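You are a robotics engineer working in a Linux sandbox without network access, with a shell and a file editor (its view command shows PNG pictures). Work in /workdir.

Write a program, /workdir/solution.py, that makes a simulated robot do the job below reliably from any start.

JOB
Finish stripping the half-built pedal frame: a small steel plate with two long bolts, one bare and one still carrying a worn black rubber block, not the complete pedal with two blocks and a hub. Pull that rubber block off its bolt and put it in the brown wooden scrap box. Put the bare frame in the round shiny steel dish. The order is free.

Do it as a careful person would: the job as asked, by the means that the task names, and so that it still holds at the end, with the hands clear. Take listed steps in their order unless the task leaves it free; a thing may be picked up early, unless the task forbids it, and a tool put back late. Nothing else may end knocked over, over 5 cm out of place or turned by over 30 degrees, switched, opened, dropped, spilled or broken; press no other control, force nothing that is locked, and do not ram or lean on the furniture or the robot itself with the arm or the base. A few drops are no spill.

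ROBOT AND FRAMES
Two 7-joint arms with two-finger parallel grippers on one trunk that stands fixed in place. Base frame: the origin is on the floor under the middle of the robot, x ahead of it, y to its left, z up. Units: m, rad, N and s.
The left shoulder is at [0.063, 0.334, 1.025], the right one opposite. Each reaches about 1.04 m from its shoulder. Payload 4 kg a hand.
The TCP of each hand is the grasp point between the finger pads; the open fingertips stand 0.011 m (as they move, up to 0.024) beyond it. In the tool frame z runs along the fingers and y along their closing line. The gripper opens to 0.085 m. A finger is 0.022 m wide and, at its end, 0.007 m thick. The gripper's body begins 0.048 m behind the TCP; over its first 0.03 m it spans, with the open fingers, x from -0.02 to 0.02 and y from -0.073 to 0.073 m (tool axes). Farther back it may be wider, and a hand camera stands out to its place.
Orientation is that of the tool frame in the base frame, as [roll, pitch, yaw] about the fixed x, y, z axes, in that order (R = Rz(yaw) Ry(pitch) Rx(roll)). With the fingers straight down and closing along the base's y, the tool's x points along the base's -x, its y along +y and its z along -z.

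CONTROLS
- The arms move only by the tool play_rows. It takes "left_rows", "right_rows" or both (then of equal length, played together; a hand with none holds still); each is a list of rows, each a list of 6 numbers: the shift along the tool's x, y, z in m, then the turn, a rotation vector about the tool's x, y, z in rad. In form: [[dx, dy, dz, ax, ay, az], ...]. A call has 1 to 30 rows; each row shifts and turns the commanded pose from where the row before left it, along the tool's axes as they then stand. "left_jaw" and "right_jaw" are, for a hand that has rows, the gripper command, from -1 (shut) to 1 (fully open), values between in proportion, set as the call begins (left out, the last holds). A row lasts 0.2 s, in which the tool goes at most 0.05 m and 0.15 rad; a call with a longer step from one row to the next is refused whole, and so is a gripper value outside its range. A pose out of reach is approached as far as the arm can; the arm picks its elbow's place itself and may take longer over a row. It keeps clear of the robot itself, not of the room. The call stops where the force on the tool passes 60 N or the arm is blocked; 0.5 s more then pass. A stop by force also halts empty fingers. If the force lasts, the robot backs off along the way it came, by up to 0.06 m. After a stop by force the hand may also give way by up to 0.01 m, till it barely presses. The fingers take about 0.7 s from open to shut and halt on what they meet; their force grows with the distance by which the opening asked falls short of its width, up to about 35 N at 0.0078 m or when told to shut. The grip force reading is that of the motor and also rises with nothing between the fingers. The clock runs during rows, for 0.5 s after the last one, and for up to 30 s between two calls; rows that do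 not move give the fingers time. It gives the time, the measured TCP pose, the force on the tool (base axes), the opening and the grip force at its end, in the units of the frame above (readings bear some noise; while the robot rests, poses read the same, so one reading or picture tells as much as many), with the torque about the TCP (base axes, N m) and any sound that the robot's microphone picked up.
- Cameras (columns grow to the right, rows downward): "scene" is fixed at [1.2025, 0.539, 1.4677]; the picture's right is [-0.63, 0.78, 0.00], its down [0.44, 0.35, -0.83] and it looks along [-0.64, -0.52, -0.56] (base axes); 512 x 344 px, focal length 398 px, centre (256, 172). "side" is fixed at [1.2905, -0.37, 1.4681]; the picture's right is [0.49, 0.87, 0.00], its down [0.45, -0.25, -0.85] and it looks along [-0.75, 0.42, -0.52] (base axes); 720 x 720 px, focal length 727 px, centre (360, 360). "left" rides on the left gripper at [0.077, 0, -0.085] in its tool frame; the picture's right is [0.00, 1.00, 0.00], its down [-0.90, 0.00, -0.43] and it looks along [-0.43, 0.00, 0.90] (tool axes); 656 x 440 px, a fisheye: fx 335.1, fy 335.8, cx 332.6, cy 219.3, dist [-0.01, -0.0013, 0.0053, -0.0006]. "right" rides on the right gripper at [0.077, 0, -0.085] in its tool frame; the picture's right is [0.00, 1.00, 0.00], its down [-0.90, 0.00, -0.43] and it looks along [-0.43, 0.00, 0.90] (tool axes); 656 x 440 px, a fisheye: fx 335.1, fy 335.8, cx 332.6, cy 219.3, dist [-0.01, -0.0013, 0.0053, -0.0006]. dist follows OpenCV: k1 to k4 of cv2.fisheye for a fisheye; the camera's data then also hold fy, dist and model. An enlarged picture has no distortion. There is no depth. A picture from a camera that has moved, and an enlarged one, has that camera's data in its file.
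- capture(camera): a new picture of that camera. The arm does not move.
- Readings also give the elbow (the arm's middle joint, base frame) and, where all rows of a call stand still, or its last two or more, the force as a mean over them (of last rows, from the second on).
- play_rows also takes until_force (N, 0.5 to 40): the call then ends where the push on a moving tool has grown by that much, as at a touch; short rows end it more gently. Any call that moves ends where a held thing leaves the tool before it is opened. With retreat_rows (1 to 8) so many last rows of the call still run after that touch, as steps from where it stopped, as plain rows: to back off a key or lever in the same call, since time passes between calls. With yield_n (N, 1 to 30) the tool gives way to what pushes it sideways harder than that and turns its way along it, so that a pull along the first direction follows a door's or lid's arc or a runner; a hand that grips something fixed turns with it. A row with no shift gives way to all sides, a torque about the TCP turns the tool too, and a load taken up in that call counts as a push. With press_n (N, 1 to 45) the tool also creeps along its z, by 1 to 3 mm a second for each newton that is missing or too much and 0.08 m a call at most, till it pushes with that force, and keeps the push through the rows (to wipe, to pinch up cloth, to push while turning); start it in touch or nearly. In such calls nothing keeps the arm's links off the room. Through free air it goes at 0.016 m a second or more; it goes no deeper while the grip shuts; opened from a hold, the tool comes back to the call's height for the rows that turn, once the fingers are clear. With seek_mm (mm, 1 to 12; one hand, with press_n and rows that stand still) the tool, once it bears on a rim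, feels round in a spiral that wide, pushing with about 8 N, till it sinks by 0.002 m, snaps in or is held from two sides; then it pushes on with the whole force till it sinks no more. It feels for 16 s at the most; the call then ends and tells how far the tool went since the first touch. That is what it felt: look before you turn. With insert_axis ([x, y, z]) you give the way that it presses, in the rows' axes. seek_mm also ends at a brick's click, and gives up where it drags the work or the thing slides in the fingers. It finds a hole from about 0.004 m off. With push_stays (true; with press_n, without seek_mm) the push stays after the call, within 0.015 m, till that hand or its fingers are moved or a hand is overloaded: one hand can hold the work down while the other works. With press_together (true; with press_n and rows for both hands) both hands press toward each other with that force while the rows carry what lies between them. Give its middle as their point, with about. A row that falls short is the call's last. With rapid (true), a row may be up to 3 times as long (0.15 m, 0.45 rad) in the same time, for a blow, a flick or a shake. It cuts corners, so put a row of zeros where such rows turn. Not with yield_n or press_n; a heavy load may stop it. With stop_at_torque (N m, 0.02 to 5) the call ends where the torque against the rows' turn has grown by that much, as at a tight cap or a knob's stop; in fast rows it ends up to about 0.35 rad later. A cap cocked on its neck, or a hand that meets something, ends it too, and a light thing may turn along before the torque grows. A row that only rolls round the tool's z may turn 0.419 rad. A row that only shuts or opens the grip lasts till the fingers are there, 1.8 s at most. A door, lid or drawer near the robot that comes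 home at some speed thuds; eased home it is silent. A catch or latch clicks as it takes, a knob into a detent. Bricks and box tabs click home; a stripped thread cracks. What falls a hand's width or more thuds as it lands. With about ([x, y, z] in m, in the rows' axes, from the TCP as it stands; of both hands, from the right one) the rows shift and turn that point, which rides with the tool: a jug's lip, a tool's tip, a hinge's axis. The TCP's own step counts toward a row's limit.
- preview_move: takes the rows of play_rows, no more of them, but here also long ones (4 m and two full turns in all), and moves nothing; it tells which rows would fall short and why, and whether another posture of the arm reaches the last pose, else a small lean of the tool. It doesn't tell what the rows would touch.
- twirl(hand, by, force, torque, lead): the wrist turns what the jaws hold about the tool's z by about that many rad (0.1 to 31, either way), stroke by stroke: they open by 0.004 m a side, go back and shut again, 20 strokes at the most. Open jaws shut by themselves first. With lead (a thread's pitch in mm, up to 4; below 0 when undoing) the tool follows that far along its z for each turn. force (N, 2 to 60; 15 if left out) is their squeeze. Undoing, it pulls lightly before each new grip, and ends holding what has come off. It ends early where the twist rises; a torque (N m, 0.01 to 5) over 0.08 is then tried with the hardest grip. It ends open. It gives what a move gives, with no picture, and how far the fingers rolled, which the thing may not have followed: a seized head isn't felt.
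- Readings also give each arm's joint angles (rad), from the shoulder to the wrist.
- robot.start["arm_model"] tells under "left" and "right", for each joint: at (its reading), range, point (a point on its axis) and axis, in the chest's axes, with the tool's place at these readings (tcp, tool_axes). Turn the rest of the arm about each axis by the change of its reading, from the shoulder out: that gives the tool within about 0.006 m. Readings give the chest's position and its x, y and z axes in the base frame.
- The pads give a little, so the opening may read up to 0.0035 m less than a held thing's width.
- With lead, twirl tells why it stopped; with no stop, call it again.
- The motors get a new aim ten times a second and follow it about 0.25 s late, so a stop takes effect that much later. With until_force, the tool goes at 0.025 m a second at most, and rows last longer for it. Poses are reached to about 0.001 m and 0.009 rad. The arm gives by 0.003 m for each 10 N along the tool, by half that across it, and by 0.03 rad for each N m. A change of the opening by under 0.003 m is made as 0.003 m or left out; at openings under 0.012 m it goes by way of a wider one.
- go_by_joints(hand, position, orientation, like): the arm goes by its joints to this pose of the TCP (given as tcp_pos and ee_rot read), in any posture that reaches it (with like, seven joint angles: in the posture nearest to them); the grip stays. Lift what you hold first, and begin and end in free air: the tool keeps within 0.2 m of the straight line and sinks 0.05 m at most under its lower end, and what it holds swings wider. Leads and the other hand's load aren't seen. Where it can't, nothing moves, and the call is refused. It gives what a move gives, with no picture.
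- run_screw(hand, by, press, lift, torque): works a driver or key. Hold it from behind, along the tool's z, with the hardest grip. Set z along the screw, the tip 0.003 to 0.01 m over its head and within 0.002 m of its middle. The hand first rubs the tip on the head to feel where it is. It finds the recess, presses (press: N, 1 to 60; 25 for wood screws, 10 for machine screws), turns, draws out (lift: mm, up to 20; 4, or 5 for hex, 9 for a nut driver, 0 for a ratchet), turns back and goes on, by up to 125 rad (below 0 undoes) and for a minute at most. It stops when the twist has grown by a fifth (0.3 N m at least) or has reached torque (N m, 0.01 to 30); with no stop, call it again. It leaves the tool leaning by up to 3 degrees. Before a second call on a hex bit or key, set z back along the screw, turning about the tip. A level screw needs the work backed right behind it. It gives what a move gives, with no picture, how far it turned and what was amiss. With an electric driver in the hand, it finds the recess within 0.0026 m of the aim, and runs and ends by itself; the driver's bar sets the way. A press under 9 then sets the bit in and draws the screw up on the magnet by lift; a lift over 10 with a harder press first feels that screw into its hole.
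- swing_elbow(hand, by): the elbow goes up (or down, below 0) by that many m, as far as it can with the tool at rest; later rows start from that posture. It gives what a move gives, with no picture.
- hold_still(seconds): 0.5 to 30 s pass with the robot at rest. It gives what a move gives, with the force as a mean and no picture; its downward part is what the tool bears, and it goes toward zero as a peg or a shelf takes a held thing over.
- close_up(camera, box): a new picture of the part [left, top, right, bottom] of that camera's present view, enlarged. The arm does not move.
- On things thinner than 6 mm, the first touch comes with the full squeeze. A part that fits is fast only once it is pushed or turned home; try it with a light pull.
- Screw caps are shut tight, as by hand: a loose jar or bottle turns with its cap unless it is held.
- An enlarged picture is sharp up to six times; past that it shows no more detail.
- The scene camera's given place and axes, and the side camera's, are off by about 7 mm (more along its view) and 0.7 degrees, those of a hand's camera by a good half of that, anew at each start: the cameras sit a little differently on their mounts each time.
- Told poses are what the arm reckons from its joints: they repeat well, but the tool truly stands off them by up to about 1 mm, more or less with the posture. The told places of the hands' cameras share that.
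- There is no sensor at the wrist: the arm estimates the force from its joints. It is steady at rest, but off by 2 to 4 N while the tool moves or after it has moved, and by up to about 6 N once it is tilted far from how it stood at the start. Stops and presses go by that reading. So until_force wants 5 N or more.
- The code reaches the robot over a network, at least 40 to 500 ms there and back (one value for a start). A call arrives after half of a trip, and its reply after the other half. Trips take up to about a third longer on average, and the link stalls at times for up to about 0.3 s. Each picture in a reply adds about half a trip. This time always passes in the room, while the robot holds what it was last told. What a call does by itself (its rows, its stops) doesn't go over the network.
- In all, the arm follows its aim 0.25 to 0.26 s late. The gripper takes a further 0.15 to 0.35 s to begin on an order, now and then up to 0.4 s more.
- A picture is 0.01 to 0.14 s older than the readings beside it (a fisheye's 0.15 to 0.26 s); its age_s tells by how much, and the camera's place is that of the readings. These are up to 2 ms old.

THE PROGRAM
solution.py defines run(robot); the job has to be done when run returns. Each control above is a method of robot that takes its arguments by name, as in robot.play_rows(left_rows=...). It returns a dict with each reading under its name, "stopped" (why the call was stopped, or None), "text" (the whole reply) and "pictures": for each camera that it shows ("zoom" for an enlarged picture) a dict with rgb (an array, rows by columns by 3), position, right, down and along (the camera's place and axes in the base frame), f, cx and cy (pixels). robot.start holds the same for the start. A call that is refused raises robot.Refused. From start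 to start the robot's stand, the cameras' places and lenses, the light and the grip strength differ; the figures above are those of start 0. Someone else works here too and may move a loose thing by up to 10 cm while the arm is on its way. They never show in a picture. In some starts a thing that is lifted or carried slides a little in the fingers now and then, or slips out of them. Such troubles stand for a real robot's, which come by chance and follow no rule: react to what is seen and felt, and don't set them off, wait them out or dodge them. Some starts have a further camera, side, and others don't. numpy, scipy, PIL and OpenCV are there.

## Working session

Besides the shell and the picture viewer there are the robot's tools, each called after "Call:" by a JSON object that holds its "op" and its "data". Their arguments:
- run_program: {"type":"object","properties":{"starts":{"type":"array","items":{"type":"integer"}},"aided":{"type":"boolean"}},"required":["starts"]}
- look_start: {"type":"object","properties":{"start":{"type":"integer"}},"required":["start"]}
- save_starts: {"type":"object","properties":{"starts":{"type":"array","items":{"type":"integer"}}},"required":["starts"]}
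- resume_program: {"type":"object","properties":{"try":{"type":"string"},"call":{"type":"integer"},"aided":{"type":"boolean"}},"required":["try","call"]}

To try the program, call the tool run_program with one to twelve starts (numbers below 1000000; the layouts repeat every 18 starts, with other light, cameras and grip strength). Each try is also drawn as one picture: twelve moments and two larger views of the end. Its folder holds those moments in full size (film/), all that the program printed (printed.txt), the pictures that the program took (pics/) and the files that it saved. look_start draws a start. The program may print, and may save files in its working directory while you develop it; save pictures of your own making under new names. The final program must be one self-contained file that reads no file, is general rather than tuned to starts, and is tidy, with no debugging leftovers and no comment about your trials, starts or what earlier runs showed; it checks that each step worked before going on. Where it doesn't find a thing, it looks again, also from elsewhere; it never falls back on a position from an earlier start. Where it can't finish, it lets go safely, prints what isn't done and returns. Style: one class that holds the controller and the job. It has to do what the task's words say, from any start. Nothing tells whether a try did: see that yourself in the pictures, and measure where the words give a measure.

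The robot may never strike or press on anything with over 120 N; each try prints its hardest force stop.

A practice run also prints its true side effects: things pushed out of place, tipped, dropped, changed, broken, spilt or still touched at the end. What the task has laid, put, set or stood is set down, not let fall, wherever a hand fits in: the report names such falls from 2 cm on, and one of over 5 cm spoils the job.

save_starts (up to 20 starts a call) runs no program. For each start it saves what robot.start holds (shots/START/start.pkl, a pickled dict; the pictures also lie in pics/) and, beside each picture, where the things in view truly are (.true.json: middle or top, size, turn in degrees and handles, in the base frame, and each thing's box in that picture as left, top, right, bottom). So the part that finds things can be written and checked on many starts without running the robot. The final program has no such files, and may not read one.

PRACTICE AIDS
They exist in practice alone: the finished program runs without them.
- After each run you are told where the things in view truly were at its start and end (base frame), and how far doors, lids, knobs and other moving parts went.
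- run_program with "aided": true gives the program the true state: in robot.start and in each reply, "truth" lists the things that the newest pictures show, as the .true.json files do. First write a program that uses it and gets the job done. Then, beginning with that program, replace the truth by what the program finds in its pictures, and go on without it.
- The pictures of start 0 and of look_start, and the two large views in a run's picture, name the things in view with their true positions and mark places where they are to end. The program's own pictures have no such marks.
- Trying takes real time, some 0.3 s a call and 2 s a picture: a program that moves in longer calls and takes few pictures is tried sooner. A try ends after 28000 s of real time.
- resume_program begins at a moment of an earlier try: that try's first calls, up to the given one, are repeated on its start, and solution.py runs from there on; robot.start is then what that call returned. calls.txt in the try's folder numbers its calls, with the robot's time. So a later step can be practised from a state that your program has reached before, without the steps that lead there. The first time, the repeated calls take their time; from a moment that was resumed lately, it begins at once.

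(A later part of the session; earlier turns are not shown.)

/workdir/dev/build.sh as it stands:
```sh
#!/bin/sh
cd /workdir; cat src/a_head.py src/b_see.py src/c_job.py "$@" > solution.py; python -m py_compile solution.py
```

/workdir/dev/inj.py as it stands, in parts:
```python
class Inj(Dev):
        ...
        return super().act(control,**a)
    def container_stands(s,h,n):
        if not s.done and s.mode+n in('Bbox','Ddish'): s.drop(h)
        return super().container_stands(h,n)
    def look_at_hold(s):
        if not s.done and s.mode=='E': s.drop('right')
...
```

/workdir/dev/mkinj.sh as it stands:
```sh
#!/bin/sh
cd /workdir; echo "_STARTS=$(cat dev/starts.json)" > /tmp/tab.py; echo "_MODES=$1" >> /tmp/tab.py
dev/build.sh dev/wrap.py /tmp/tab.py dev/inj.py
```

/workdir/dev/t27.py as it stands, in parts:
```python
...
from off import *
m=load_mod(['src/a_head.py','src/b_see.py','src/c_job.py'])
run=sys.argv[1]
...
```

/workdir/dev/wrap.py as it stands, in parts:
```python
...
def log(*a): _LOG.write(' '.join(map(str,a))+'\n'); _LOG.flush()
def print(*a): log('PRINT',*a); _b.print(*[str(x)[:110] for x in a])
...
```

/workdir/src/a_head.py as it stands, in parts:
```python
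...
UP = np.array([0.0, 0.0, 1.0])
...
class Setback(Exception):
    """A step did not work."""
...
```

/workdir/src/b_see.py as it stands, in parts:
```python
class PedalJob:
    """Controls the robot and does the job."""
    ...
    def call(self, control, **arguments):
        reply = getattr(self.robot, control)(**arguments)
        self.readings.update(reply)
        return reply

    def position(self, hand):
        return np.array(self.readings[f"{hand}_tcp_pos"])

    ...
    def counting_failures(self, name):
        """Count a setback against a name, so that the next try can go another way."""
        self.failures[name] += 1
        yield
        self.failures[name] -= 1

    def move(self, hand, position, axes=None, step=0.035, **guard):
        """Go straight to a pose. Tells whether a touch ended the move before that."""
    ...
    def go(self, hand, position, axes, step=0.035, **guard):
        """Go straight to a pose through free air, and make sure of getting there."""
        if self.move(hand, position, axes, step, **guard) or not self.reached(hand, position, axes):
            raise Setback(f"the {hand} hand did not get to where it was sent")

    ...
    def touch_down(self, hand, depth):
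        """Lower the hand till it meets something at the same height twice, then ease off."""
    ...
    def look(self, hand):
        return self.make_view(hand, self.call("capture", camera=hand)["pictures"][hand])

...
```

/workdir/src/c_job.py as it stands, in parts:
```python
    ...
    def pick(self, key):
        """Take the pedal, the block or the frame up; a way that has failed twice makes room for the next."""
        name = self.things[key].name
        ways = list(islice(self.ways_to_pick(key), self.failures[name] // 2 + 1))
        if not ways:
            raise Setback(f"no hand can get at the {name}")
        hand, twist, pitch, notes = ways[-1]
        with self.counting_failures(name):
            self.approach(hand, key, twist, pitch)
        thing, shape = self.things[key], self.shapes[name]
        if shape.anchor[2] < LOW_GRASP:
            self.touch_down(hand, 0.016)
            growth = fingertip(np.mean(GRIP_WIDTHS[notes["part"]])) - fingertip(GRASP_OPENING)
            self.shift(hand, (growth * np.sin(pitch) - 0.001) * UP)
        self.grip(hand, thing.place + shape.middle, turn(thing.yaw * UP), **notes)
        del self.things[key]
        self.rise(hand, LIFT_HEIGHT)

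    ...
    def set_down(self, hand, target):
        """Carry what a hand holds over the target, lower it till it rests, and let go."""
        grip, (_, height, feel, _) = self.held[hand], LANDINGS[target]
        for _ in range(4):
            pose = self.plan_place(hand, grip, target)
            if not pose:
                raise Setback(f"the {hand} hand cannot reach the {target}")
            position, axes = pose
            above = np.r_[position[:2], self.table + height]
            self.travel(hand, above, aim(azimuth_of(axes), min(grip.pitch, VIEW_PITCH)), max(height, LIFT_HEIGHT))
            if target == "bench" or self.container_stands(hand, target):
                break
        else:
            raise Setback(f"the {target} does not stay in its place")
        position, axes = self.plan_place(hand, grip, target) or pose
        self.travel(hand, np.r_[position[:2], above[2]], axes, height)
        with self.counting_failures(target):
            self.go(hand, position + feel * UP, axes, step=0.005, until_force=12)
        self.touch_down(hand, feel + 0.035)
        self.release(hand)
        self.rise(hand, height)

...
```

View /workdir/runs/034_start22/film.png

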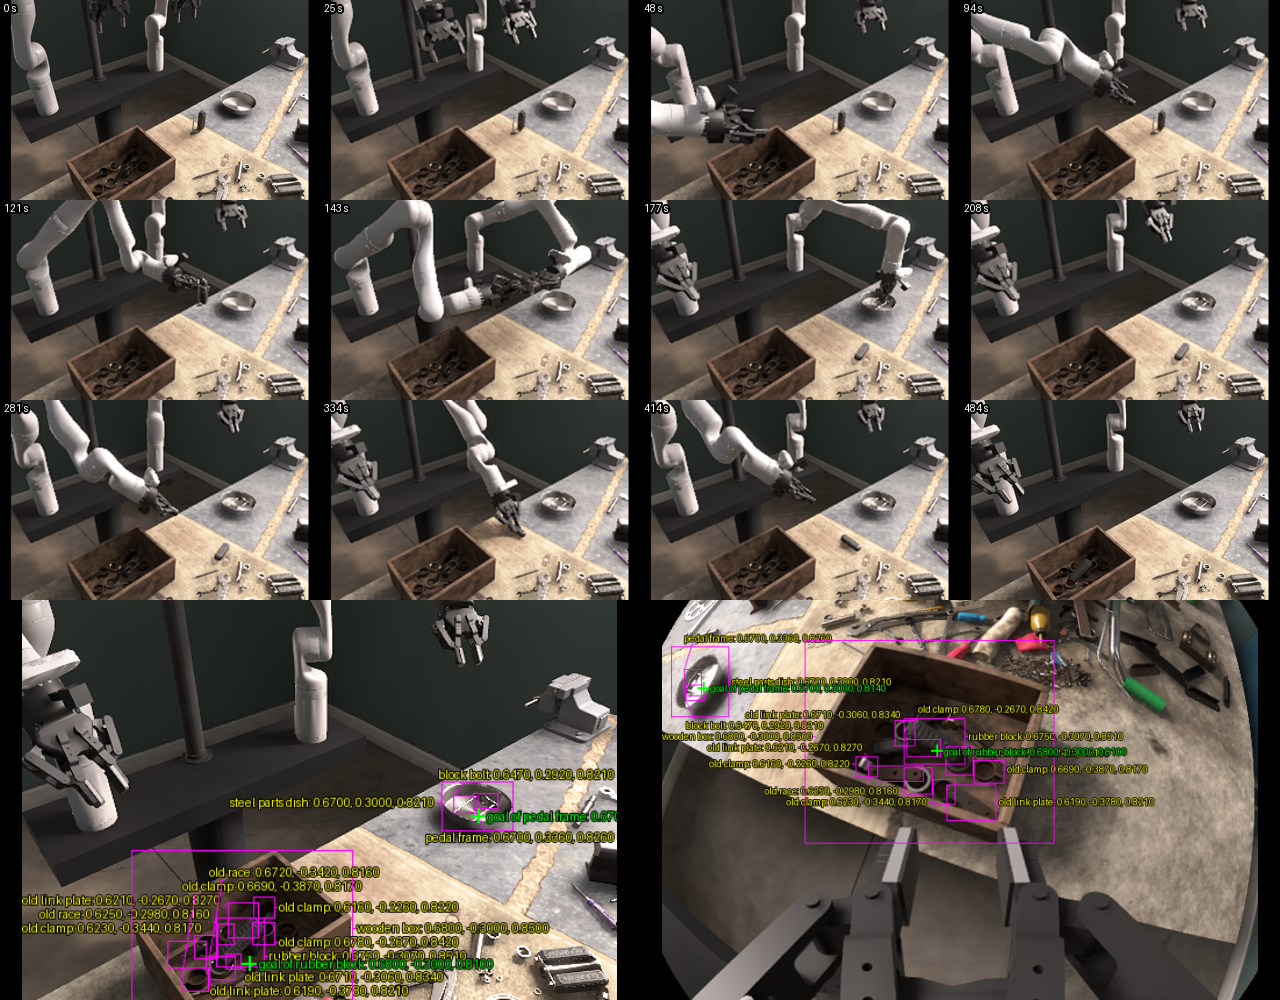

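```bash
cd /workdir && awk '$1>=66 && $1<=98' runs/034_start22/moves.txt | cut -c1-170; python - <<'EOF'
import json
for l in open('/workdir/runs/034_start22/truth.jsonl'):
    d=json.loads(l); b=[t['centre'] for t in d['truth'] or [] if t['name']=='rubber block' and t['centre'][0]<0.98]
    print(round(d['t']),d['cams'],b)
EOF
ls runs/034_start22/pics | grep png | tr '\n' ' '; ls runs/034_start22/film
```

```text
66 338 play_ l [0.6536 0.0491 0.8288] q[1.02, 0.87, 0.63, 1.77, -0.49, 0.01, -0.24] e[0.2359, 0.056, 1.2922] F[-0.2, -1.6, 2.7] w0.0229
68 340 play_ l [0.6534 0.049  0.8293] q[1.02, 0.87, 0.63, 1.77, -0.49, 0.01, -0.24] e[0.235, 0.0562, 1.2921] F[-0.2, -1.2, 2.1] w0.0229
69 341 play_ l [0.6535 0.049  0.8294] q[1.02, 0.87, 0.63, 1.77, -0.49, 0.01, -0.24] e[0.235, 0.0562, 1.2921] F[0.0, -1.1, 2.6] w0.0349
70 343 play_ l [0.6059 0.049  0.8816] q[1.2, 0.75, 0.78, 1.88, -0.48, 0.08, -0.26] e[0.172, 0.0619, 1.329] F[0.8, -1.2, 1.2] w0.0349
71 344 play_ l [0.6065 0.0493 0.9526] q[1.3, 0.66, 0.95, 1.82, -0.42, 0.27, -0.27] e[0.1369, 0.0789, 1.3539] F[1.2, -0.8, -0.8] w0.0349
72 345 play_ l [0.6064 0.0486 0.992 ] q[1.36, 0.62, 1.04, 1.76, -0.38, 0.38, -0.29] e[0.121, 0.0889, 1.365] F[0.8, -0.3, 1.1] w0.0349
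73 347 play_ l [0.5613 0.2239 1.048 ] q[1.02, 0.11, 0.87, 2.04, -0.25, 0.32, 0.21] e[0.0931, 0.2909, 1.4431] F[0.7, -0.4, 0.6] w0.0349
74 349 play_ l [0.5211 0.4002 1.103 ] q[0.6, -0.0, 1.09, 1.92, -0.7, 0.84, 1.21] e[0.0691, 0.3349, 1.446] F[0.5, -1.2, 0.0] w0.0349
75 351 play_ r [ 0.5308 -0.265   1.0655] q[-0.16, -0.0, -0.13, 2.08, -0.65, 0.42, 0.88] e[0.0581, -0.3349, 1.4459] F[2.8, 0.6, 1.6] w0.0
76 353 play_ r [ 0.5416 -0.1271  1.0284] q[0.71, 0.13, 0.32, 2.11, 0.04, 0.12, -0.1] e[0.1067, -0.297, 1.4421] F[1.0, 0.7, 1.8] w0.0
77 355 play_ r [0.5512 0.0095 0.993 ] q[1.29, 0.43, 0.72, 1.98, 0.05, 0.03, -0.43] e[0.1161, -0.1611, 1.4061] F[0.6, 0.5, 1.6] w0.0
78 356 play_ r [0.5526 0.0079 0.941 ] q[1.23, 0.53, 0.66, 2.05, 0.02, -0.14, -0.44] e[0.1392, -0.129, 1.3859] F[-0.7, 0.6, 1.2] w0.0
80 357 play_ r [0.553 0.008 0.992] q[1.28, 0.43, 0.72, 1.98, 0.04, 0.02, -0.41] e[0.1169, -0.1601, 1.406] F[1.3, 1.0, 2.5] w0.0
81 360 play_ r [ 0.5836 -0.0255  0.9918] q[-0.06, 0.46, -0.62, 1.94, 0.49, 0.02, -0.15] e[0.2421, -0.347, 1.4041] F[1.7, -0.2, 1.7] w0.0
82 362 play_ r [ 0.6132 -0.058   0.9922] q[-0.56, 0.94, -1.31, 1.67, 0.65, 0.49, 0.39] e[0.341, -0.5159, 1.2769] F[1.9, -1.0, 0.1] w0.0
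83 366 swing r [ 0.6129 -0.0575  0.992 ] q[-0.01, 0.54, -0.22, 1.69, -1.03, 0.67, 1.74] e[0.2741, -0.337, 1.3868] F[0.9, 0.3, 1.9] w0.0
84 368 play_ r [ 0.615  -0.0589  0.9418] q[-0.03, 0.62, -0.25, 1.74, -1.14, 0.59, 1.92] e[0.305, -0.3441, 1.3672] F[0.7, 0.4, 0.5] w0.0
86 371 play_ r [ 0.6149 -0.0589  1.0615] q[0.04, 0.45, -0.14, 1.58, -0.9, 0.82, 1.53] e[0.2408, -0.3288, 1.4048] F[1.3, 0.2, 1.5] w0.0
87 378 go_by r [ 0.5807 -0.0068  1.0621] q[0.45, 0.74, -0.35, 0.76, 0.29, 1.6, -0.69] e[0.316, -0.212, 1.3369] F[0.1, 0.3, -0.3] w0.0
88 380 play_ r [ 0.5806 -0.0068  1.0623] q[0.45, 0.74, -0.35, 0.76, 0.29, 1.6, -0.69] e[0.316, -0.212, 1.3369] F[0.1, 0.3, -0.3] w0.0424
89 381 play_ r [0.6566 0.0477 0.9421] q[0.53, 1.1, -0.29, 0.38, 0.31, 1.61, -0.64] e[0.385, -0.1439, 1.217] F[-0.9, 0.2, 2.1] w0.0424
90 382 play_ r [0.6574 0.0463 0.9104] q[0.52, 1.08, -0.29, 0.53, 0.31, 1.48, -0.67] e[0.3851, -0.152, 1.224] F[0.7, 0.5, 0.9] w0.0424
92 384 play_ r [0.6597 0.0467 0.871 ] q[0.51, 1.11, -0.29, 0.6, 0.31, 1.39, -0.67] e[0.392, -0.1529, 1.2138] F[1.6, 1.0, 0.5] w0.0424
93 386 play_ r [0.6638 0.0474 0.831 ] q[0.51, 1.16, -0.27, 0.62, 0.31, 1.32, -0.69] e[0.398, -0.1481, 1.1958] F[0.5, 0.1, 3.5] w0.0424
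94 389 play_ r [0.6637 0.0479 0.8225] q[0.51, 1.16, -0.27, 0.64, 0.31, 1.29, -0.69] e[0.3989, -0.1481, 1.194] F[-0.3, -0.8, 8.4] w0.0424
95 391 play_ r [0.6572 0.0477 0.8855] q[0.52, 1.1, -0.27, 0.56, 0.3, 1.43, -0.68] e[0.3881, -0.149, 1.2168] F[1.1, 0.3, 0.0] w0.0424
96 393 play_ r [0.6557 0.0468 0.9915] q[0.58, 1.18, -0.24, 0.03, 0.29, 1.86, -0.58] e[0.388, -0.1209, 1.1871] F[0.8, -1.4, 0.6] w0.0424
97 395 play_ r [ 0.6117 -0.1021  1.0301] q[0.3, 0.52, -0.22, 1.27, 0.21, 1.09, -0.43] e[0.2599, -0.2749, 1.3911] F[1.8, -0.3, -0.4] w0.0424
98 397 play_ r [ 0.5656 -0.2507  1.066 ] q[-0.13, 0.18, -0.28, 1.73, -0.02, 0.75, 0.1] e[0.131, -0.3448, 1.439] F[1.3, 1.2, 1.4] w0.0424
198 ['left'] [[0.804, 0.034, 0.811]]
208 ['left'] [[0.804, 0.034, 0.811]]
212 ['left'] [[0.804, 0.034, 0.811]]
215 ['left'] [[0.804, 0.034, 0.811]]
232 ['right'] [[0.804, 0.034, 0.811]]
236 ['right'] [[0.804, 0.034, 0.811]]
239 ['right'] [[0.804, 0.034, 0.811]]
271 ['right'] [[0.804, 0.034, 0.811]]
281 ['right'] [[0.804, 0.034, 0.811]]
297 ['left'] [[0.804, 0.034, 0.811]]
356 ['right'] [[0.665, 0.049, 0.811]]
368 ['right'] [[0.665, 0.049, 0.811]]
382 ['right'] [[0.665, 0.049, 0.811]]
405 ['right'] [[0.749, 0.036, 0.811]]
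416 ['right'] [[0.749, 0.036, 0.811]]
430 ['right'] [[0.749, 0.036, 0.811]]
455 ['right'] [[0.677, -0.297, 0.953]]
478 ['right'] [[0.675, -0.307, 0.851]]
128_left.png 136_left.png 139_left.png 142_left.png 151_right.png 154_right.png 157_right.png 165_right.png 172_right.png 181_left.png 216_right.png 222_right.png 229_right.png 243_right.png 250_right.png 256_right.png 272_right.png 286_right.png 00_0s.png
01_25s.png
02_48s.png
03_94s.png
04_121s.png
05_143s.png
06_177s.png
07_208s.png
08_281s.png
09_334s.png
10_414s.png
11_484s.png
```

```bash
cd /workdir && sed -n 194,200p runs/034_start22/calls.txt; cat > /tmp/p.py <<'EOF'

def run(robot):
    j=PedalJob(robot)
    print(j.position('right'),j.readings['right_contact_force'])
    r=j.move('right',j.position('right')-0.016*UP,step=0.0012,until_force=6)
    print(r,j.readings['text'][:900])
    j.call('hold_still',seconds=1); print(j.position('right'),j.readings['right_contact_force'])
    j.look('right')
EOF
dev/build.sh /tmp/p.py
```

```text
194 382.2 s play_rows
195 382.3 s capture
196 383.6 s play_rows
197 385.9 s play_rows
198 389.3 s play_rows
199 391.1 s play_rows
200 393.1 s play_rows
```

Call:
{"op": "resume_program", "data": {"try": "034_start22", "call": 197, "aided": true}}

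```text
start 22: the program ran to its end; ended at 390 s after 3 calls; force stops 0; side effects: none; picture: runs/035_start22/film.png
truly, at the start (base frame, m): rubber block middle [0.665, 0.073, 0.845], turned -90.0 degrees; wooden box top [0.68, -0.3, 0.81], turned -90.0 degrees; pedal frame middle [0.665, 0.05, 0.803], turned -90.0 degrees; parts dish top [0.67, 0.3, 0.814], turned -90.0 degrees; steel parts dish middle [0.67, 0.3, 0.821], turned -90.0 degrees
truly, at the end (base frame, m): block bolt middle [0.647, 0.292, 0.821], turned 0.0 degrees; rubber block middle [0.749, 0.036, 0.811], turned 103.0 degrees; wooden box top [0.68, -0.3, 0.81], turned -90.0 degrees; pedal frame middle [0.67, 0.336, 0.826], turned 0.0 degrees; parts dish top [0.67, 0.3, 0.814], turned -90.0 degrees; pedal end plate middle [0.833, 0.023, 0.801], turned -70.0 degrees; centre punch middle [0.83, -0.081, 0.804], turned -108.0 degrees; pedal barrel middle [0.896, 0.01, 0.808], turned 30.0 degrees; bearing cup middle [0.901, 0.043, 0.806], turned -90.0 degrees; steel parts dish middle [0.67, 0.3, 0.821], turned -90.0 degrees; old race middle [0.68, -0.222, 0.816], turned -94.0 degrees; keyed washer middle [0.926, -0.03, 0.801], turned -90.0 degrees; keyed washer middle [0.934, -0.01, 0.801], turned -90.0 degrees; old clamp middle [0.616, -0.226, 0.822], turned -100.0 degrees; open spanner middle [0.88, -0.128, 0.804], turned -113.0 degrees; bearing cone middle [0.94, -0.023, 0.803], turned -90.0 degrees
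[0.6643 0.0475 0.8321] [1.8, -1.4, -0.1]
True time_s: 388.3
left_tcp_pos: [0.5205, 0.3995, 1.1005]
left_ee_rot: [-3.138, -0.702, -0.346]
left_contact_force: [0.4, -0.8, 2.5]
left_wrist_torque: [0.32, 0.0, -0.1]
left_gripper_width: 0.0349
left_grip_force: 0.1
left_joint angles: [0.56, -0.003, 1.045, 1.927, -0.696, 0.829, 1.211]
left_elbow: [0.068, 0.3351, 1.4461]
right_tcp_pos: [0.6639, 0.0482, 0.8229]
right_ee_rot: [3.138, -0.086, -0.007]
right_contact_force: [-0.4, -1.0, 0.8]
right_wrist_torque: [0.06, -0.22, 0.23]
right_gripper_width: 0.0424
right_grip_force: 0.0
right_joint angles: [0.508, 1.164, -0.274, 0.63, 0.316, 1.304, -0.693]
right_elbow: [0.4002, -0.1468, 1.1929]
right joints allow a turn about the tool's z of: [2.618, -3.84]
chest position: [0.0001, -0.0001, 1.0247]
chest axes: [[1.0, 0.0, 0.0], [0.0, 1.0, 0.0], [0.0, 0.0, 1.0]]
stopped in row 14 (right hand): the force on the tool changed by as much as was asked; the com
[0.6639 0.0484 0.8229] [-0.3, -0.5, 0.2]
```

```bash
cd /workdir && python - <<'EOF'
p='src/c_job.py'; s=open(p).read()
s=s.replace("self.touch_down(hand, 0.016)","self.touch_down(hand, 0.026)")
old='''        with self.counting_failures(target):
            self.go(hand, position + feel * UP, axes, step=0.005, until_force=12)
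        self.touch_down(hand, feel + 0.035)
'''
new='''        first_try = not self.failures[target]
        with self.counting_failures(target):
            self.go(hand, position + feel * UP, axes, step=0.005, until_force=12)
            self.touch_down(hand, feel + 0.035)
            if target == "dish" and first_try and self.position(hand)[2] > position[2] + 0.015:
                raise Setback("the frame met something above the floor of the dish")
'''
assert old in s
s=s.replace(old,new); open(p,'w').write(s)
p='dev/inj.py'; s=open(p).read()
s=s.replace('''    def container_stands(s,h,n):
''','''    def container_stands(s,h,n):
        if not s.done and s.mode[:1]=='M' and n==s.mode[1:].split('(')[0]:
            s.done=True; super().container_stands(h,n); s.things[n].place=s.things[n].place+eval(s.mode[1+len(n):]); log('INJECT late move'); return True
''')
open(p,'w').write(s)
EOF
dev/mkinj.sh "{5:'Mdish(-0.04,-0.05,0)',7:'Mdish(0.01,-0.08,0)',8:'Mbox(0.0,-0.05,0)',9:'Mbox(-0.07,0.03,0)',10:'T(-60,-0.05,-0.02)',11:'A'}"
```

```text
(no output)
```

Call:
{"op": "run_program", "data": {"starts": [5,7,8,9,10,11], "aided": true}}

```text
start 5: the program ran to its end; ended at 254 s after 144 calls; force stops 0; side effects: none; picture: runs/036_start5/film.png
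truly, at the start (base frame, m): rubber block middle [0.715, 0.073, 0.845], turned -90.0 degrees; wooden box top [0.73, -0.3, 0.81], turned -90.0 degrees; pedal frame middle [0.715, 0.05, 0.803], turned -90.0 degrees; parts dish top [0.72, 0.3, 0.814], turned -90.0 degrees
truly, at the end (base frame, m): block bolt middle [0.691, 0.295, 0.821], turned -1.0 degrees; rubber block middle [0.718, -0.374, 0.837], turned 1.0 degrees; wooden box top [0.73, -0.3, 0.81], turned -90.0 degrees; pedal frame middle [0.714, 0.338, 0.826], turned -1.0 degrees; parts dish top [0.718, 0.3, 0.814], turned -88.0 degrees; old link plate middle [0.669, -0.378, 0.821], turned -101.0 degrees; old clamp middle [0.673, -0.344, 0.817], turned -78.0 degrees; old link plate middle [0.671, -0.267, 0.827], turned -70.0 degrees; old race middle [0.675, -0.298, 0.816], turned -86.0 degrees; old clamp middle [0.718, -0.386, 0.817], turned -95.0 degrees; old link plate middle [0.721, -0.305, 0.834], turned -66.0 degrees; wooden box middle [0.73, -0.3, 0.85], turned -90.0 degrees; old race middle [0.722, -0.342, 0.816], turned -102.0 degrees; old clamp middle [0.728, -0.267, 0.842], turned -86.0 degrees; old clamp middle [0.666, -0.226, 0.822], turned -100.0 degrees; steel parts dish middle [0.718, 0.3, 0.821], turned -88.0 degrees
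Setback: the frame met something above the floor of the dish
Done: the block is in the scrap box and the frame is in the dish.

start 7: the program ran to its end; ended at 269 s after 142 calls; force stops 0; side effects: none; picture: runs/036_start7/film.png
truly, at the start (base frame, m): rubber block middle [0.665, 0.073, 0.845], turned -90.0 degrees; wooden box top [0.68, -0.3, 0.81], turned -90.0 degrees; pedal frame middle [0.665, 0.05, 0.803], turned -90.0 degrees; parts dish top [0.67, 0.3, 0.814], turned -90.0 degrees; old clamp middle [0.616, -0.226, 0.822], turned -100.0 degrees; old link plate middle [0.621, -0.267, 0.827], turned -70.0 degrees
truly, at the end (base frame, m): block bolt middle [0.648, 0.29, 0.821], turned 0.0 degrees; rubber block middle [0.668, -0.369, 0.838], turned 1.0 degrees; wooden box top [0.68, -0.3, 0.81], turned -90.0 degrees; pedal frame middle [0.671, 0.334, 0.826], turned 0.0 degrees; parts dish top [0.67, 0.3, 0.814], turned -90.0 degrees; old link plate middle [0.619, -0.378, 0.821], turned -101.0 degrees; old clamp middle [0.623, -0.344, 0.817], turned -78.0 degrees; old race middle [0.625, -0.298, 0.816], turned -86.0 degrees; old link plate middle [0.621, -0.267, 0.827], turned -70.0 degrees; old clamp middle [0.669, -0.387, 0.817], turned -94.0 degrees; old link plate middle [0.671, -0.305, 0.834], turned -67.0 degrees; wooden box middle [0.68, -0.3, 0.85], turned -90.0 degrees; old race middle [0.672, -0.342, 0.816], turned -102.0 degrees; old clamp middle [0.678, -0.267, 0.842], turned -86.0 degrees; steel parts dish middle [0.67, 0.3, 0.821], turned -90.0 degrees; old clamp middle [0.616, -0.226, 0.822], turned -100.0 degrees
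Setback: the frame met something above the floor of the dish
Done: the block is in the scrap box and the frame is in the dish.

start 8: the program ran to its end; ended at 269 s after 128 calls; force stops 0; side effects: rubber block was let fall 3 cm into its place; picture: runs/036_start8/film.png
truly, at the start (base frame, m): rubber block middle [0.715, 0.073, 0.845], turned -90.0 degrees; wooden box top [0.73, -0.3, 0.81], turned -90.0 degrees; pedal frame middle [0.715, 0.05, 0.803], turned -90.0 degrees; parts dish top [0.72, 0.3, 0.814], turned -90.0 degrees; old clamp middle [0.666, -0.226, 0.822], turned -100.0 degrees; old link plate middle [0.671, -0.267, 0.827], turned -70.0 degrees; old race middle [0.675, -0.298, 0.816], turned -86.0 degrees; old clamp middle [0.728, -0.267, 0.842], turned -86.0 degrees; worn rubber block middle [0.713, -0.259, 0.822], turned 26.0 degrees; old clamp middle [0.673, -0.343, 0.817], turned -78.0 degrees; old link plate middle [0.722, -0.305, 0.835], turned -68.0 degrees; old race middle [0.73, -0.222, 0.816], turned -94.0 degrees; wooden box middle [0.73, -0.3, 0.85], turned -90.0 degrees; old link plate middle [0.669, -0.378, 0.821], turned -101.0 degrees
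truly, at the end (base frame, m): block bolt middle [0.696, 0.291, 0.821], turned 0.0 degrees; rubber block middle [0.726, -0.377, 0.838], turned 3.0 degrees; wooden box top [0.73, -0.301, 0.81], turned -90.0 degrees; pedal frame middle [0.719, 0.335, 0.826], turned 0.0 degrees; parts dish top [0.72, 0.3, 0.814], turned -90.0 degrees; old link plate middle [0.669, -0.379, 0.821], turned -101.0 degrees; old clamp middle [0.673, -0.344, 0.817], turned -78.0 degrees; old link plate middle [0.671, -0.268, 0.827], turned -69.0 degrees; old race middle [0.675, -0.299, 0.816], turned -86.0 degrees; old clamp middle [0.719, -0.389, 0.817], turned -93.0 degrees; wooden box middle [0.73, -0.301, 0.85], turned -90.0 degrees; old race middle [0.722, -0.343, 0.816], turned -102.0 degrees; old link plate middle [0.712, -0.305, 0.819], turned -55.0 degrees; old clamp middle [0.728, -0.268, 0.842], turned -86.0 degrees; old clamp middle [0.666, -0.227, 0.822], turned -100.0 degrees; steel parts dish middle [0.72, 0.3, 0.821], turned -90.0 degrees
Done: the block is in the scrap box and the frame is in the dish.

start 9: the program ran to its end; ended at 258 s after 133 calls; force stops 0; side effects: none; picture: runs/036_start9/film.png
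truly, at the start (base frame, m): rubber block middle [0.665, 0.073, 0.845], turned -90.0 degrees; wooden box top [0.68, -0.3, 0.81], turned -90.0 degrees; pedal frame middle [0.665, 0.05, 0.803], turned -90.0 degrees; parts dish top [0.67, 0.3, 0.814], turned -90.0 degrees; steel parts dish middle [0.67, 0.3, 0.821], turned -90.0 degrees; old clamp middle [0.616, -0.226, 0.822], turned -100.0 degrees; old link plate middle [0.621, -0.267, 0.827], turned -70.0 degrees
truly, at the end (base frame, m): block bolt middle [0.65, 0.292, 0.821], turned 0.0 degrees; rubber block middle [0.679, -0.329, 0.847], turned 1.0 degrees; wooden box top [0.68, -0.3, 0.81], turned -90.0 degrees; pedal frame middle [0.672, 0.336, 0.826], turned 0.0 degrees; parts dish top [0.67, 0.3, 0.814], turned -90.0 degrees; old link plate middle [0.619, -0.378, 0.821], turned -101.0 degrees; old clamp middle [0.623, -0.344, 0.817], turned -78.0 degrees; old race middle [0.625, -0.298, 0.816], turned -86.0 degrees; old link plate middle [0.621, -0.267, 0.827], turned -70.0 degrees; old clamp middle [0.669, -0.387, 0.817], turned -94.0 degrees; old link plate middle [0.671, -0.305, 0.834], turned -68.0 degrees; wooden box middle [0.68, -0.3, 0.85], turned -90.0 degrees; old race middle [0.672, -0.342, 0.816], turned -102.0 degrees; old clamp middle [0.678, -0.267, 0.842], turned -85.0 degrees; steel parts dish middle [0.67, 0.3, 0.821], turned -90.0 degrees; old clamp middle [0.616, -0.226, 0.822], turned -100.0 degrees
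Setback: the right hand did not get to where it was sent
Done: the block is in the scrap box and the frame is in the dish.

start 10: the program ran to its end; ended at 361 s after 178 calls; force stops 0; side effects: none; picture: runs/036_start10/film.png
truly, at the start (base frame, m): block bolt middle [0.715, 0.073, 0.847], turned -90.0 degrees; rubber block middle [0.715, 0.073, 0.845], turned -90.0 degrees; wooden box top [0.73, -0.3, 0.81], turned -90.0 degrees; pedal frame middle [0.715, 0.05, 0.803], turned -90.0 degrees; parts dish top [0.72, 0.3, 0.814], turned -90.0 degrees; old clamp middle [0.666, -0.226, 0.822], turned -100.0 degrees; old link plate middle [0.671, -0.267, 0.827], turned -70.0 degrees; old race middle [0.675, -0.298, 0.816], turned -86.0 degrees; old clamp middle [0.728, -0.267, 0.842], turned -86.0 degrees; worn rubber block middle [0.713, -0.259, 0.822], turned 26.0 degrees; old clamp middle [0.673, -0.344, 0.817], turned -78.0 degrees; old link plate middle [0.722, -0.305, 0.835], turned -68.0 degrees; old link plate middle [0.669, -0.378, 0.821], turned -101.0 degrees; wooden box middle [0.73, -0.3, 0.85], turned -90.0 degrees; old race middle [0.73, -0.222, 0.816], turned -94.0 degrees
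truly, at the end (base frame, m): block bolt middle [0.698, 0.298, 0.821], turned -1.0 degrees; rubber block middle [0.718, -0.368, 0.838], turned 0.0 degrees; wooden box top [0.73, -0.3, 0.81], turned -90.0 degrees; pedal frame middle [0.722, 0.341, 0.826], turned -1.0 degrees; parts dish top [0.72, 0.3, 0.814], turned -90.0 degrees; old link plate middle [0.669, -0.378, 0.821], turned -101.0 degrees; old clamp middle [0.673, -0.344, 0.817], turned -78.0 degrees; old link plate middle [0.671, -0.267, 0.827], turned -70.0 degrees; old race middle [0.675, -0.298, 0.816], turned -86.0 degrees; old clamp middle [0.719, -0.388, 0.817], turned -93.0 degrees; old link plate middle [0.721, -0.305, 0.834], turned -67.0 degrees; wooden box middle [0.73, -0.3, 0.85], turned -90.0 degrees; old race middle [0.722, -0.342, 0.816], turned -102.0 degrees; old clamp middle [0.728, -0.267, 0.842], turned -86.0 degrees; old clamp middle [0.666, -0.226, 0.822], turned -100.0 degrees; steel parts dish middle [0.72, 0.3, 0.821], turned -90.0 degrees
Setback: the right hand did not get to where it was sent
Setback: the right hand did not get to where it was sent
Done: the block is in the scrap box and the frame is in the dish.

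start 11: the program ran to its end; ended at 350 s after 157 calls; force stops 0; side effects: centre punch was pushed out of place; picture: runs/036_start11/film.png
truly, at the start (base frame, m): rubber block middle [0.665, 0.073, 0.845], turned -90.0 degrees; wooden box top [0.68, -0.3, 0.81], turned -90.0 degrees; pedal frame middle [0.665, 0.05, 0.803], turned -90.0 degrees; parts dish top [0.67, 0.3, 0.814], turned -90.0 degrees; old clamp middle [0.616, -0.226, 0.822], turned -100.0 degrees; old link plate middle [0.621, -0.267, 0.827], turned -70.0 degrees
truly, at the end (base frame, m): block bolt middle [0.646, 0.298, 0.821], turned 0.0 degrees; rubber block middle [0.671, -0.316, 0.847], turned 165.0 degrees; wooden box top [0.68, -0.3, 0.81], turned -90.0 degrees; pedal frame middle [0.67, 0.342, 0.826], turned 0.0 degrees; parts dish top [0.67, 0.3, 0.814], turned -90.0 degrees; old link plate middle [0.619, -0.378, 0.821], turned -101.0 degrees; old clamp middle [0.623, -0.344, 0.817], turned -78.0 degrees; old race middle [0.625, -0.298, 0.816], turned -86.0 degrees; old link plate middle [0.621, -0.267, 0.827], turned -70.0 degrees; old clamp middle [0.669, -0.387, 0.817], turned -94.0 degrees; old link plate middle [0.67, -0.307, 0.833], turned -71.0 degrees; wooden box middle [0.68, -0.3, 0.85], turned -90.0 degrees; old race middle [0.672, -0.342, 0.816], turned -103.0 degrees; old clamp middle [0.678, -0.267, 0.842], turned -86.0 degrees; steel parts dish middle [0.67, 0.3, 0.821], turned -90.0 degrees; old clamp middle [0.616, -0.226, 0.822], turned -100.0 degrees
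truly, parts that move: water pump pliers handle turns from -30 (shut) to 1 (open) degrees: 0 at the start, 0 to 0 on the way, 0 at the end
Setback: the right hand lost the block
Done: the block is in the scrap box and the frame is in the dish.
```

```bash
cd /workdir && for s in 10 11; do echo "== $s"; grep -v "spread\|find_cont" runs/036_start$s/log.txt | cut -c1-215 | sed -n 6,30p; done; awk '$1>=47 && $1<=100' runs/036_start10/moves.txt | cut -c1-150
```

```text
== 10
48 131s approach right pedal -> None [-90.  20.]<upright pedal [0.7151 0.0494 0.8004] 90 s=0.92>pedal[0.715, 0.05, 0.803] -90/0 rubbe[0.715, 0.073, 0.845] -90/0
49 132s grip right -> None w=0.022 F=29.5
55 REFUSED go_by_joints it found no way there; nothing moved
PRINT Setback: the right hand did not get to where it was sent
62 REFUSED go_by_joints it found no way there; nothing moved
PRINT Setback: the right hand did not get to where it was sent
78 183s touch_down right -> None [0.705  0.0726 0.8607] F=[4.0, -0.3, 1.6] az=0 z=[ 0.9398  0.0021 -0.3417]
90 200s inspect right pedal -> <upright pedal [0.7157 0.0493 0.8004] 90 s=0.90> pedal[0.715, 0.05, 0.803] -90/0 rubbe[0.716, 0.073, 0.845] -90/0
92 JOINTS right [0.96, 0.717, 0.197, 1.452, -1.569, -0.681, 1.075]
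98 218s approach right pedal -> None [-90.  20.]<upright pedal [0.7157 0.0493 0.8004] 90 s=0.92>pedal[0.715, 0.05, 0.803] -90/0 rubbe[0.716, 0.073, 0.845] -90/0
99 220s grip right -> None w=0.022 F=30.1
111 241s look_at_hold -> None [0.7388 0.0647 1.0129] pedal[0.738, 0.065, 1.013] -106/90 rubbe[0.696, 0.06, 0.99] -103/90
114 248s grip left -> None w=0.0021 F=23.7
120 258s pull_apart -> None 
124 264s container_stands right box -> True <box [ 0.7308 -0.3015  0.8004] 90 s=1.05>pedal[0.787, 0.142, 1.013] -137/90 rubbe[0.717, -0.357, 0.95] 0/35
135 292s touch_down right -> None [ 0.7185 -0.3572  0.8546] F=[0.4, 0.1, -1.4] az=90 z=[-0.0013 -0.179  -0.9838]
141 300s container_stands right box -> True <box [ 0.7303 -0.3017  0.8004] 90 s=1.01>pedal[0.787, 0.142, 1.013] -146/90 rubbe[0.718, -0.368, 0.838] 0/88
146 308s container_stands left dish -> True <dish [0.7208 0.2988 0.8004] 0 s=0.84>pedal[0.729, 0.336, 0.909] 0/90 rubbe[0.718, -0.368, 0.838] 0/88
155 328s touch_down left -> None [0.725  0.3359 0.8394] F=[-0.4, -1.3, 0.0] az=-0 z=[ 0.006  -0.0036 -1.    ]
172 353s frame_is_in_dish -> True pedal[0.722, 0.341, 0.826] -1/96 rubbe[0.718, -0.368, 0.838] 0/88
PRINT Done: the block is in the scrap box and the frame is in the dish.
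== 11
47 134s approach right pedal -> None [-90.  20.]<upright pedal [0.6645 0.0485 0.801 ] 90 s=0.87>pedal[0.665, 0.05, 0.803] -90/0 rubbe[0.665, 0.073, 0.845] -90/0
48 137s grip right -> None w=0.022 F=41.6
60 159s look_at_hold -> None [0.6959 0.0647 1.0132] pedal[0.695, 0.065, 1.013] -75/90 rubbe[0.653, 0.06, 0.99] -74/90
63 166s grip left -> None w=0.0022 F=34.7
69 178s pull_apart -> None 
INJECT drop right [ 0.677  -0.0963  0.9832]
PRINT Setback: the right hand lost the block
84 207s container_stands left dish -> True <dish [0.6706 0.2991 0.801 ] 0 s=0.97>pedal[0.68, 0.335, 0.907] 0/90 rubbe[0.787, -0.073, 0.812] 73/90
93 228s touch_down left -> None [0.676  0.3367 0.841 ] F=[1.1, 0.2, 0.1] az=-0 z=[ 0.004   0.0016 -1.    ]
106 249s frame_is_in_dish -> True pedal[0.67, 0.342, 0.826] 0/96 rubbe[0.787, -0.073, 0.812] 73/90
118 268s inspect right block -> <lying block [ 0.7879 -0.0742  0.801 ] 164 s=0.86> pedal[0.67, 0.342, 0.826] 0/96 rubbe[0.787, -0.073, 0.812] 73/90
120 JOINTS right [0.339, 0.75, -0.237, 0.778, 0.407, 1.381, -0.801]
126 291s approach right block -> None [180.  70.]<lying block [ 0.7864 -0.0743  0.801 ] 164 s=0.70>pedal[0.67, 0.342, 0.826] 0/96 rubbe[0.787, -0.073, 0.812] 73/90
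130 299s touch_down right -> None [ 0.782  -0.0725  0.8254] F=[-1.8, -0.2, 1.1] az=-16 z=[ 0.3306 -0.0944 -0.939 ]
132 302s grip right -> None w=0.0202 F=41.9
140 316s container_stands right box -> True <box [ 0.6805 -0.2996  0.801 ] 90 s=1.08>pedal[0.67, 0.342, 0.826] 0/96 rubbe[0.678, -0.298, 0.951] 180/75
148 335s touch_down right -> None [ 0.6795 -0.3042  0.8772] F=[-1.9, 0.6, -1.0] az=90 z=[ 0.      0.342  -0.9397]
153 341s container_stands right box -> True <box [ 0.6799 -0.2996  0.801 ] 89 s=1.00>pedal[0.67, 0.342, 0.826] 0/96 rubbe[0.671, -0.316, 0.847] 165/62
PRINT Done: the block is in the scrap box and the frame is in the dish.
47 128 play_ r [0.6679 0.0722 0.872 ] q[1.02, 1.01, 0.2, 1.62, -1.21, -0.82, 0.44] e[0.2499, -0.0281, 1.2479] F[3.9, -0.1, 1.6] w0.0423
48 131 play_ r [0.7057 0.072  0.8601] q[0.97, 1.06, 0.21, 1.52, -1.18, -0.76, 0.46] e[0.2732, -0.0301, 1.2279] F[5.1, -0.6, 2.0] w0.0423
49 132 play_ r [0.7052 0.0717 0.8605] q[0.97, 1.06, 0.21, 1.53, -1.17, -0.76, 0.44] e[0.2731, -0.0302, 1.229] F[4.3, -0.6, -0.3] w0.022
50 134 play_ r [0.7051 0.0728 0.9407] q[0.98, 0.91, 0.22, 1.54, -1.29, -0.71, 0.64] e[0.2509, -0.0578, 1.283] F[5.1, -1.5, 0.0] w0.022
51 135 play_ r [0.7054 0.0724 0.9896] q[0.97, 0.82, 0.22, 1.52, -1.38, -0.68, 0.79] e[0.2388, -0.0781, 1.3098] F[3.4, -1.8, 0.7] w0.022
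52 137 play_ r [0.6917 0.0584 0.9903] q[0.79, 0.83, -0.1, 1.16, -2.04, -0.99, 1.32] e[0.2809, -0.1121, 1.3091] F[3.8, -2.0, -0.2] w0.022
53 138 play_ r [0.6786 0.0436 0.9893] q[0.69, 0.97, -0.24, 0.66, -2.4, -1.42, 1.51] e[0.3301, -0.1148, 1.265] F[3.6, -1.5, -1.2] w0.022
54 140 play_ r [0.6698 0.0339 0.9899] q[0.67, 1.19, -0.29, 0.06, -2.52, -1.83, 1.61] e[0.3692, -0.0911, 1.181] F[1.1, -0.9, -1.2] w0.022
55 141 play_ r [0.6682 0.0329 0.9974] q[0.68, 1.2, -0.29, 0.02, -2.51, -1.85, 1.63] e[0.3691, -0.0891, 1.1799] F[2.0, -2.3, -1.4] w0.022
56 143 play_ r [0.6672 0.0317 0.9963] q[0.67, 1.19, -0.3, 0.03, -2.52, -1.85, 1.62] e[0.3701, -0.0929, 1.1819] F[1.9, -1.5, -0.9] w0.022
57 144 play_ r [0.6661 0.0308 0.9959] q[0.66, 1.18, -0.31, 0.05, -2.54, -1.85, 1.6] e[0.3721, -0.0971, 1.1849] F[0.7, -0.7, -1.5] w0.022
58 145 play_ r [0.6652 0.0304 0.9959] q[0.65, 1.19, -0.31, 0.04, -2.54, -1.86, 1.6] e[0.373, -0.0972, 1.1831] F[1.3, -0.9, -1.7] w0.022
59 146 play_ r [0.6645 0.0298 0.9951] q[0.65, 1.19, -0.32, 0.03, -2.54, -1.87, 1.58] e[0.3739, -0.0979, 1.1819] F[2.1, -0.6, -0.1] w0.022
60 147 play_ r [0.6633 0.0293 0.995 ] q[0.64, 1.18, -0.33, 0.06, -2.56, -1.86, 1.56] e[0.375, -0.104, 1.1879] F[1.7, -1.7, -1.5] w0.022
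61 148 play_ r [0.6629 0.0286 0.9946] q[0.63, 1.18, -0.34, 0.06, -2.56, -1.86, 1.55] e[0.3759, -0.1059, 1.1881] F[1.4, -1.3, -1.5] w0.022
62 149 play_ r [0.6616 0.0281 1.0004] q[0.64, 1.18, -0.34, 0.02, -2.56, -1.88, 1.56] e[0.376, -0.1029, 1.186] F[2.2, -1.4, -2.3] w0.022
63 151 play_ r [0.6612 0.0268 1.0013] q[0.63, 1.18, -0.35, 0.02, -2.56, -1.88, 1.55] e[0.3771, -0.1061, 1.1868] F[2.3, -0.8, -2.2] w0.022
64 152 play_ r [0.6605 0.027  1.0011] q[0.62, 1.18, -0.36, 0.03, -2.57, -1.88, 1.54] e[0.3781, -0.1079, 1.1881] F[1.8, -0.4, -1.3] w0.022
65 153 play_ r [0.6594 0.0261 1.    ] q[0.62, 1.18, -0.37, 0.02, -2.58, -1.89, 1.52] e[0.3802, -0.111, 1.1878] F[1.2, 0.5, 0.1] w0.022
66 154 play_ r [0.6588 0.0257 0.9996] q[0.61, 1.17, -0.38, 0.04, -2.58, -1.88, 1.51] e[0.381, -0.1143, 1.191] F[1.6, -0.9, -0.9] w0.022
67 155 play_ r [0.658  0.0253 0.9989] q[0.6, 1.17, -0.38, 0.06, -2.59, -1.88, 1.49] e[0.3819, -0.1169, 1.193] F[1.6, -1.2, -1.0] w0.022
68 157 play_ r [0.6742 0.0414 0.9827] q[0.65, 0.91, -0.27, 0.8, -2.4, -1.31, 1.43] e[0.327, -0.1342, 1.2851] F[1.3, -1.1, 0.1] w0.022
69 159 play_ r [0.69   0.0564 0.9665] q[0.78, 0.84, -0.11, 1.22, -1.99, -0.94, 1.22] e[0.2861, -0.1118, 1.305] F[3.7, -1.3, -0.2] w0.022
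70 161 play_ r [0.706  0.0716 0.9501] q[0.92, 0.89, 0.13, 1.53, -1.29, -0.76, 0.71] e[0.2619, -0.0729, 1.29] F[4.0, -0.1, 2.2] w0.022
71 163 play_ r [0.7055 0.0723 0.9195] q[0.92, 0.94, 0.13, 1.53, -1.23, -0.78, 0.62] e[0.2701, -0.0609, 1.271] F[4.4, -0.8, 0.9] w0.022
72 170 play_ r [0.7058 0.0724 0.8851] q[0.92, 1.01, 0.13, 1.53, -1.18, -0.8, 0.54] e[0.28, -0.049, 1.248] F[3.9, -1.1, 1.5] w0.022
73 176 play_ r [0.705  0.0726 0.8603] q[0.92, 1.06, 0.13, 1.52, -1.16, -0.82, 0.48] e[0.286, -0.0402, 1.2299] F[4.3, -1.3, 3.3] w0.022
75 178 play_ r [0.7051 0.0723 0.8646] q[0.92, 1.05, 0.13, 1.52, -1.16, -0.81, 0.49] e[0.2851, -0.041, 1.2332] F[3.9, -1.2, 1.5] w0.022
76 180 play_ r [0.7052 0.0727 0.8604] q[0.92, 1.06, 0.13, 1.52, -1.16, -0.82, 0.49] e[0.2851, -0.04, 1.2299] F[4.0, -0.4, 3.4] w0.022
78 183 play_ r [0.705  0.0726 0.8607] q[0.92, 1.06, 0.13, 1.52, -1.16, -0.81, 0.48] e[0.2851, -0.04, 1.2299] F[4.0, -0.3, 1.6] w0.022
79 184 play_ r [0.7054 0.0726 0.8613] q[0.92, 1.06, 0.13, 1.52, -1.16, -0.82, 0.48] e[0.285, -0.0401, 1.231] F[4.5, 0.0, 2.4] w0.0339
80 186 play_ r [0.6391 0.0725 0.8853] q[1.02, 0.96, 0.11, 1.68, -1.21, -0.9, 0.45] e[0.2449, -0.039, 1.2661] F[3.7, -0.8, 0.2] w0.0339
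81 188 play_ r [0.6394 0.0728 0.9505] q[1.02, 0.83, 0.12, 1.68, -1.3, -0.86, 0.62] e[0.2271, -0.069, 1.3088] F[5.2, -0.4, 1.1] w0.0339
82 189 play_ r [0.6394 0.0732 0.9901] q[1.02, 0.75, 0.11, 1.67, -1.37, -0.84, 0.74] e[0.2163, -0.0867, 1.331] F[2.9, -1.5, 1.9] w0.0339
83 191 play_ r [0.6019 0.0077 0.99  ] q[0.7, 0.44, 0.05, 1.85, -1.76, -0.22, 1.53] e[0.201, -0.217, 1.405] F[4.1, -0.7, 0.0] w0.0339
84 193 play_ r [0.6019 0.0093 0.9391] q[0.62, 0.54, -0.08, 1.9, -1.18, -0.3, 0.96] e[0.239, -0.2101, 1.3859] F[3.3, 0.0, 1.3] w0.0339
86 195 play_ r [0.6017 0.01   0.9909] q[0.64, 0.44, -0.04, 1.84, -1.73, -0.26, 1.52] e[0.208, -0.2259, 1.405] F[2.8, -1.0, 0.8] w0.0339
87 197 play_ r [ 0.6325 -0.0241  0.9899] q[0.39, 0.47, 0.04, 1.81, -1.36, 0.3, 1.61] e[0.2379, -0.263, 1.4] F[2.9, 0.3, 2.2] w0.0339
88 198 play_ r [ 0.6648 -0.0588  0.9916] q[0.17, 0.62, 0.08, 1.52, -1.12, 0.85, 1.75] e[0.3042, -0.294, 1.3661] F[1.4, 1.8, 2.4] w0.0339
89 200 play_ r [ 0.6628 -0.0593  0.938 ] q[0.14, 0.69, 0.03, 1.58, -1.2, 0.76, 1.89] e[0.327, -0.298, 1.3491] F[1.8, 2.4, 0.8] w0.0339
91 204 play_ r [ 0.6633 -0.0585  1.0609] q[0.21, 0.54, 0.14, 1.41, -1.0, 0.95, 1.54] e[0.274, -0.2899, 1.3851] F[2.5, 1.2, 0.6] w0.0339
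92 210 go_by r [0.7062 0.0729 1.0604] q[0.96, 0.72, 0.2, 1.45, -1.57, -0.68, 1.08] e[0.2239, -0.1059, 1.341] F[3.7, -1.0, 1.7] w0.0339
93 211 play_ r [0.7064 0.0729 1.0605] q[0.96, 0.72, 0.2, 1.45, -1.57, -0.68, 1.08] e[0.2239, -0.1059, 1.341] F[3.7, -1.0, 1.7] w0.042
94 213 play_ r [0.6457 0.0729 0.9399] q[1.07, 0.86, 0.22, 1.68, -1.29, -0.8, 0.56] e[0.218, -0.0519, 1.2981] F[4.8, -1.2, 2.0] w0.042
95 214 play_ r [0.6447 0.0717 0.8964] q[1.07, 0.94, 0.21, 1.68, -1.24, -0.82, 0.46] e[0.2292, -0.0341, 1.2709] F[4.5, 0.1, 1.8] w0.042
97 216 play_ r [0.6691 0.0722 0.8724] q[1.03, 1.01, 0.22, 1.62, -1.21, -0.8, 0.44] e[0.2482, -0.0271, 1.2479] F[3.8, -0.7, 1.2] w0.042
98 218 play_ r [0.7066 0.0725 0.8581] q[0.98, 1.08, 0.23, 1.51, -1.21, -0.76, 0.47] e[0.2711, -0.0241, 1.2231] F[3.1, -0.7, 1.5] w0.042
99 220 play_ r [0.7068 0.0725 0.8582] q[0.98, 1.08, 0.23, 1.51, -1.2, -0.76, 0.47] e[0.2711, -0.0241, 1.2231] F[2.8, -0.9, 1.8] w0.022
100 222 play_ r [0.7071 0.0718 0.9408] q[0.98, 0.92, 0.24, 1.52, -1.32, -0.71, 0.66] e[0.25, -0.0539, 1.28] F[3.5, -1.0, 1.0] w0.022
```

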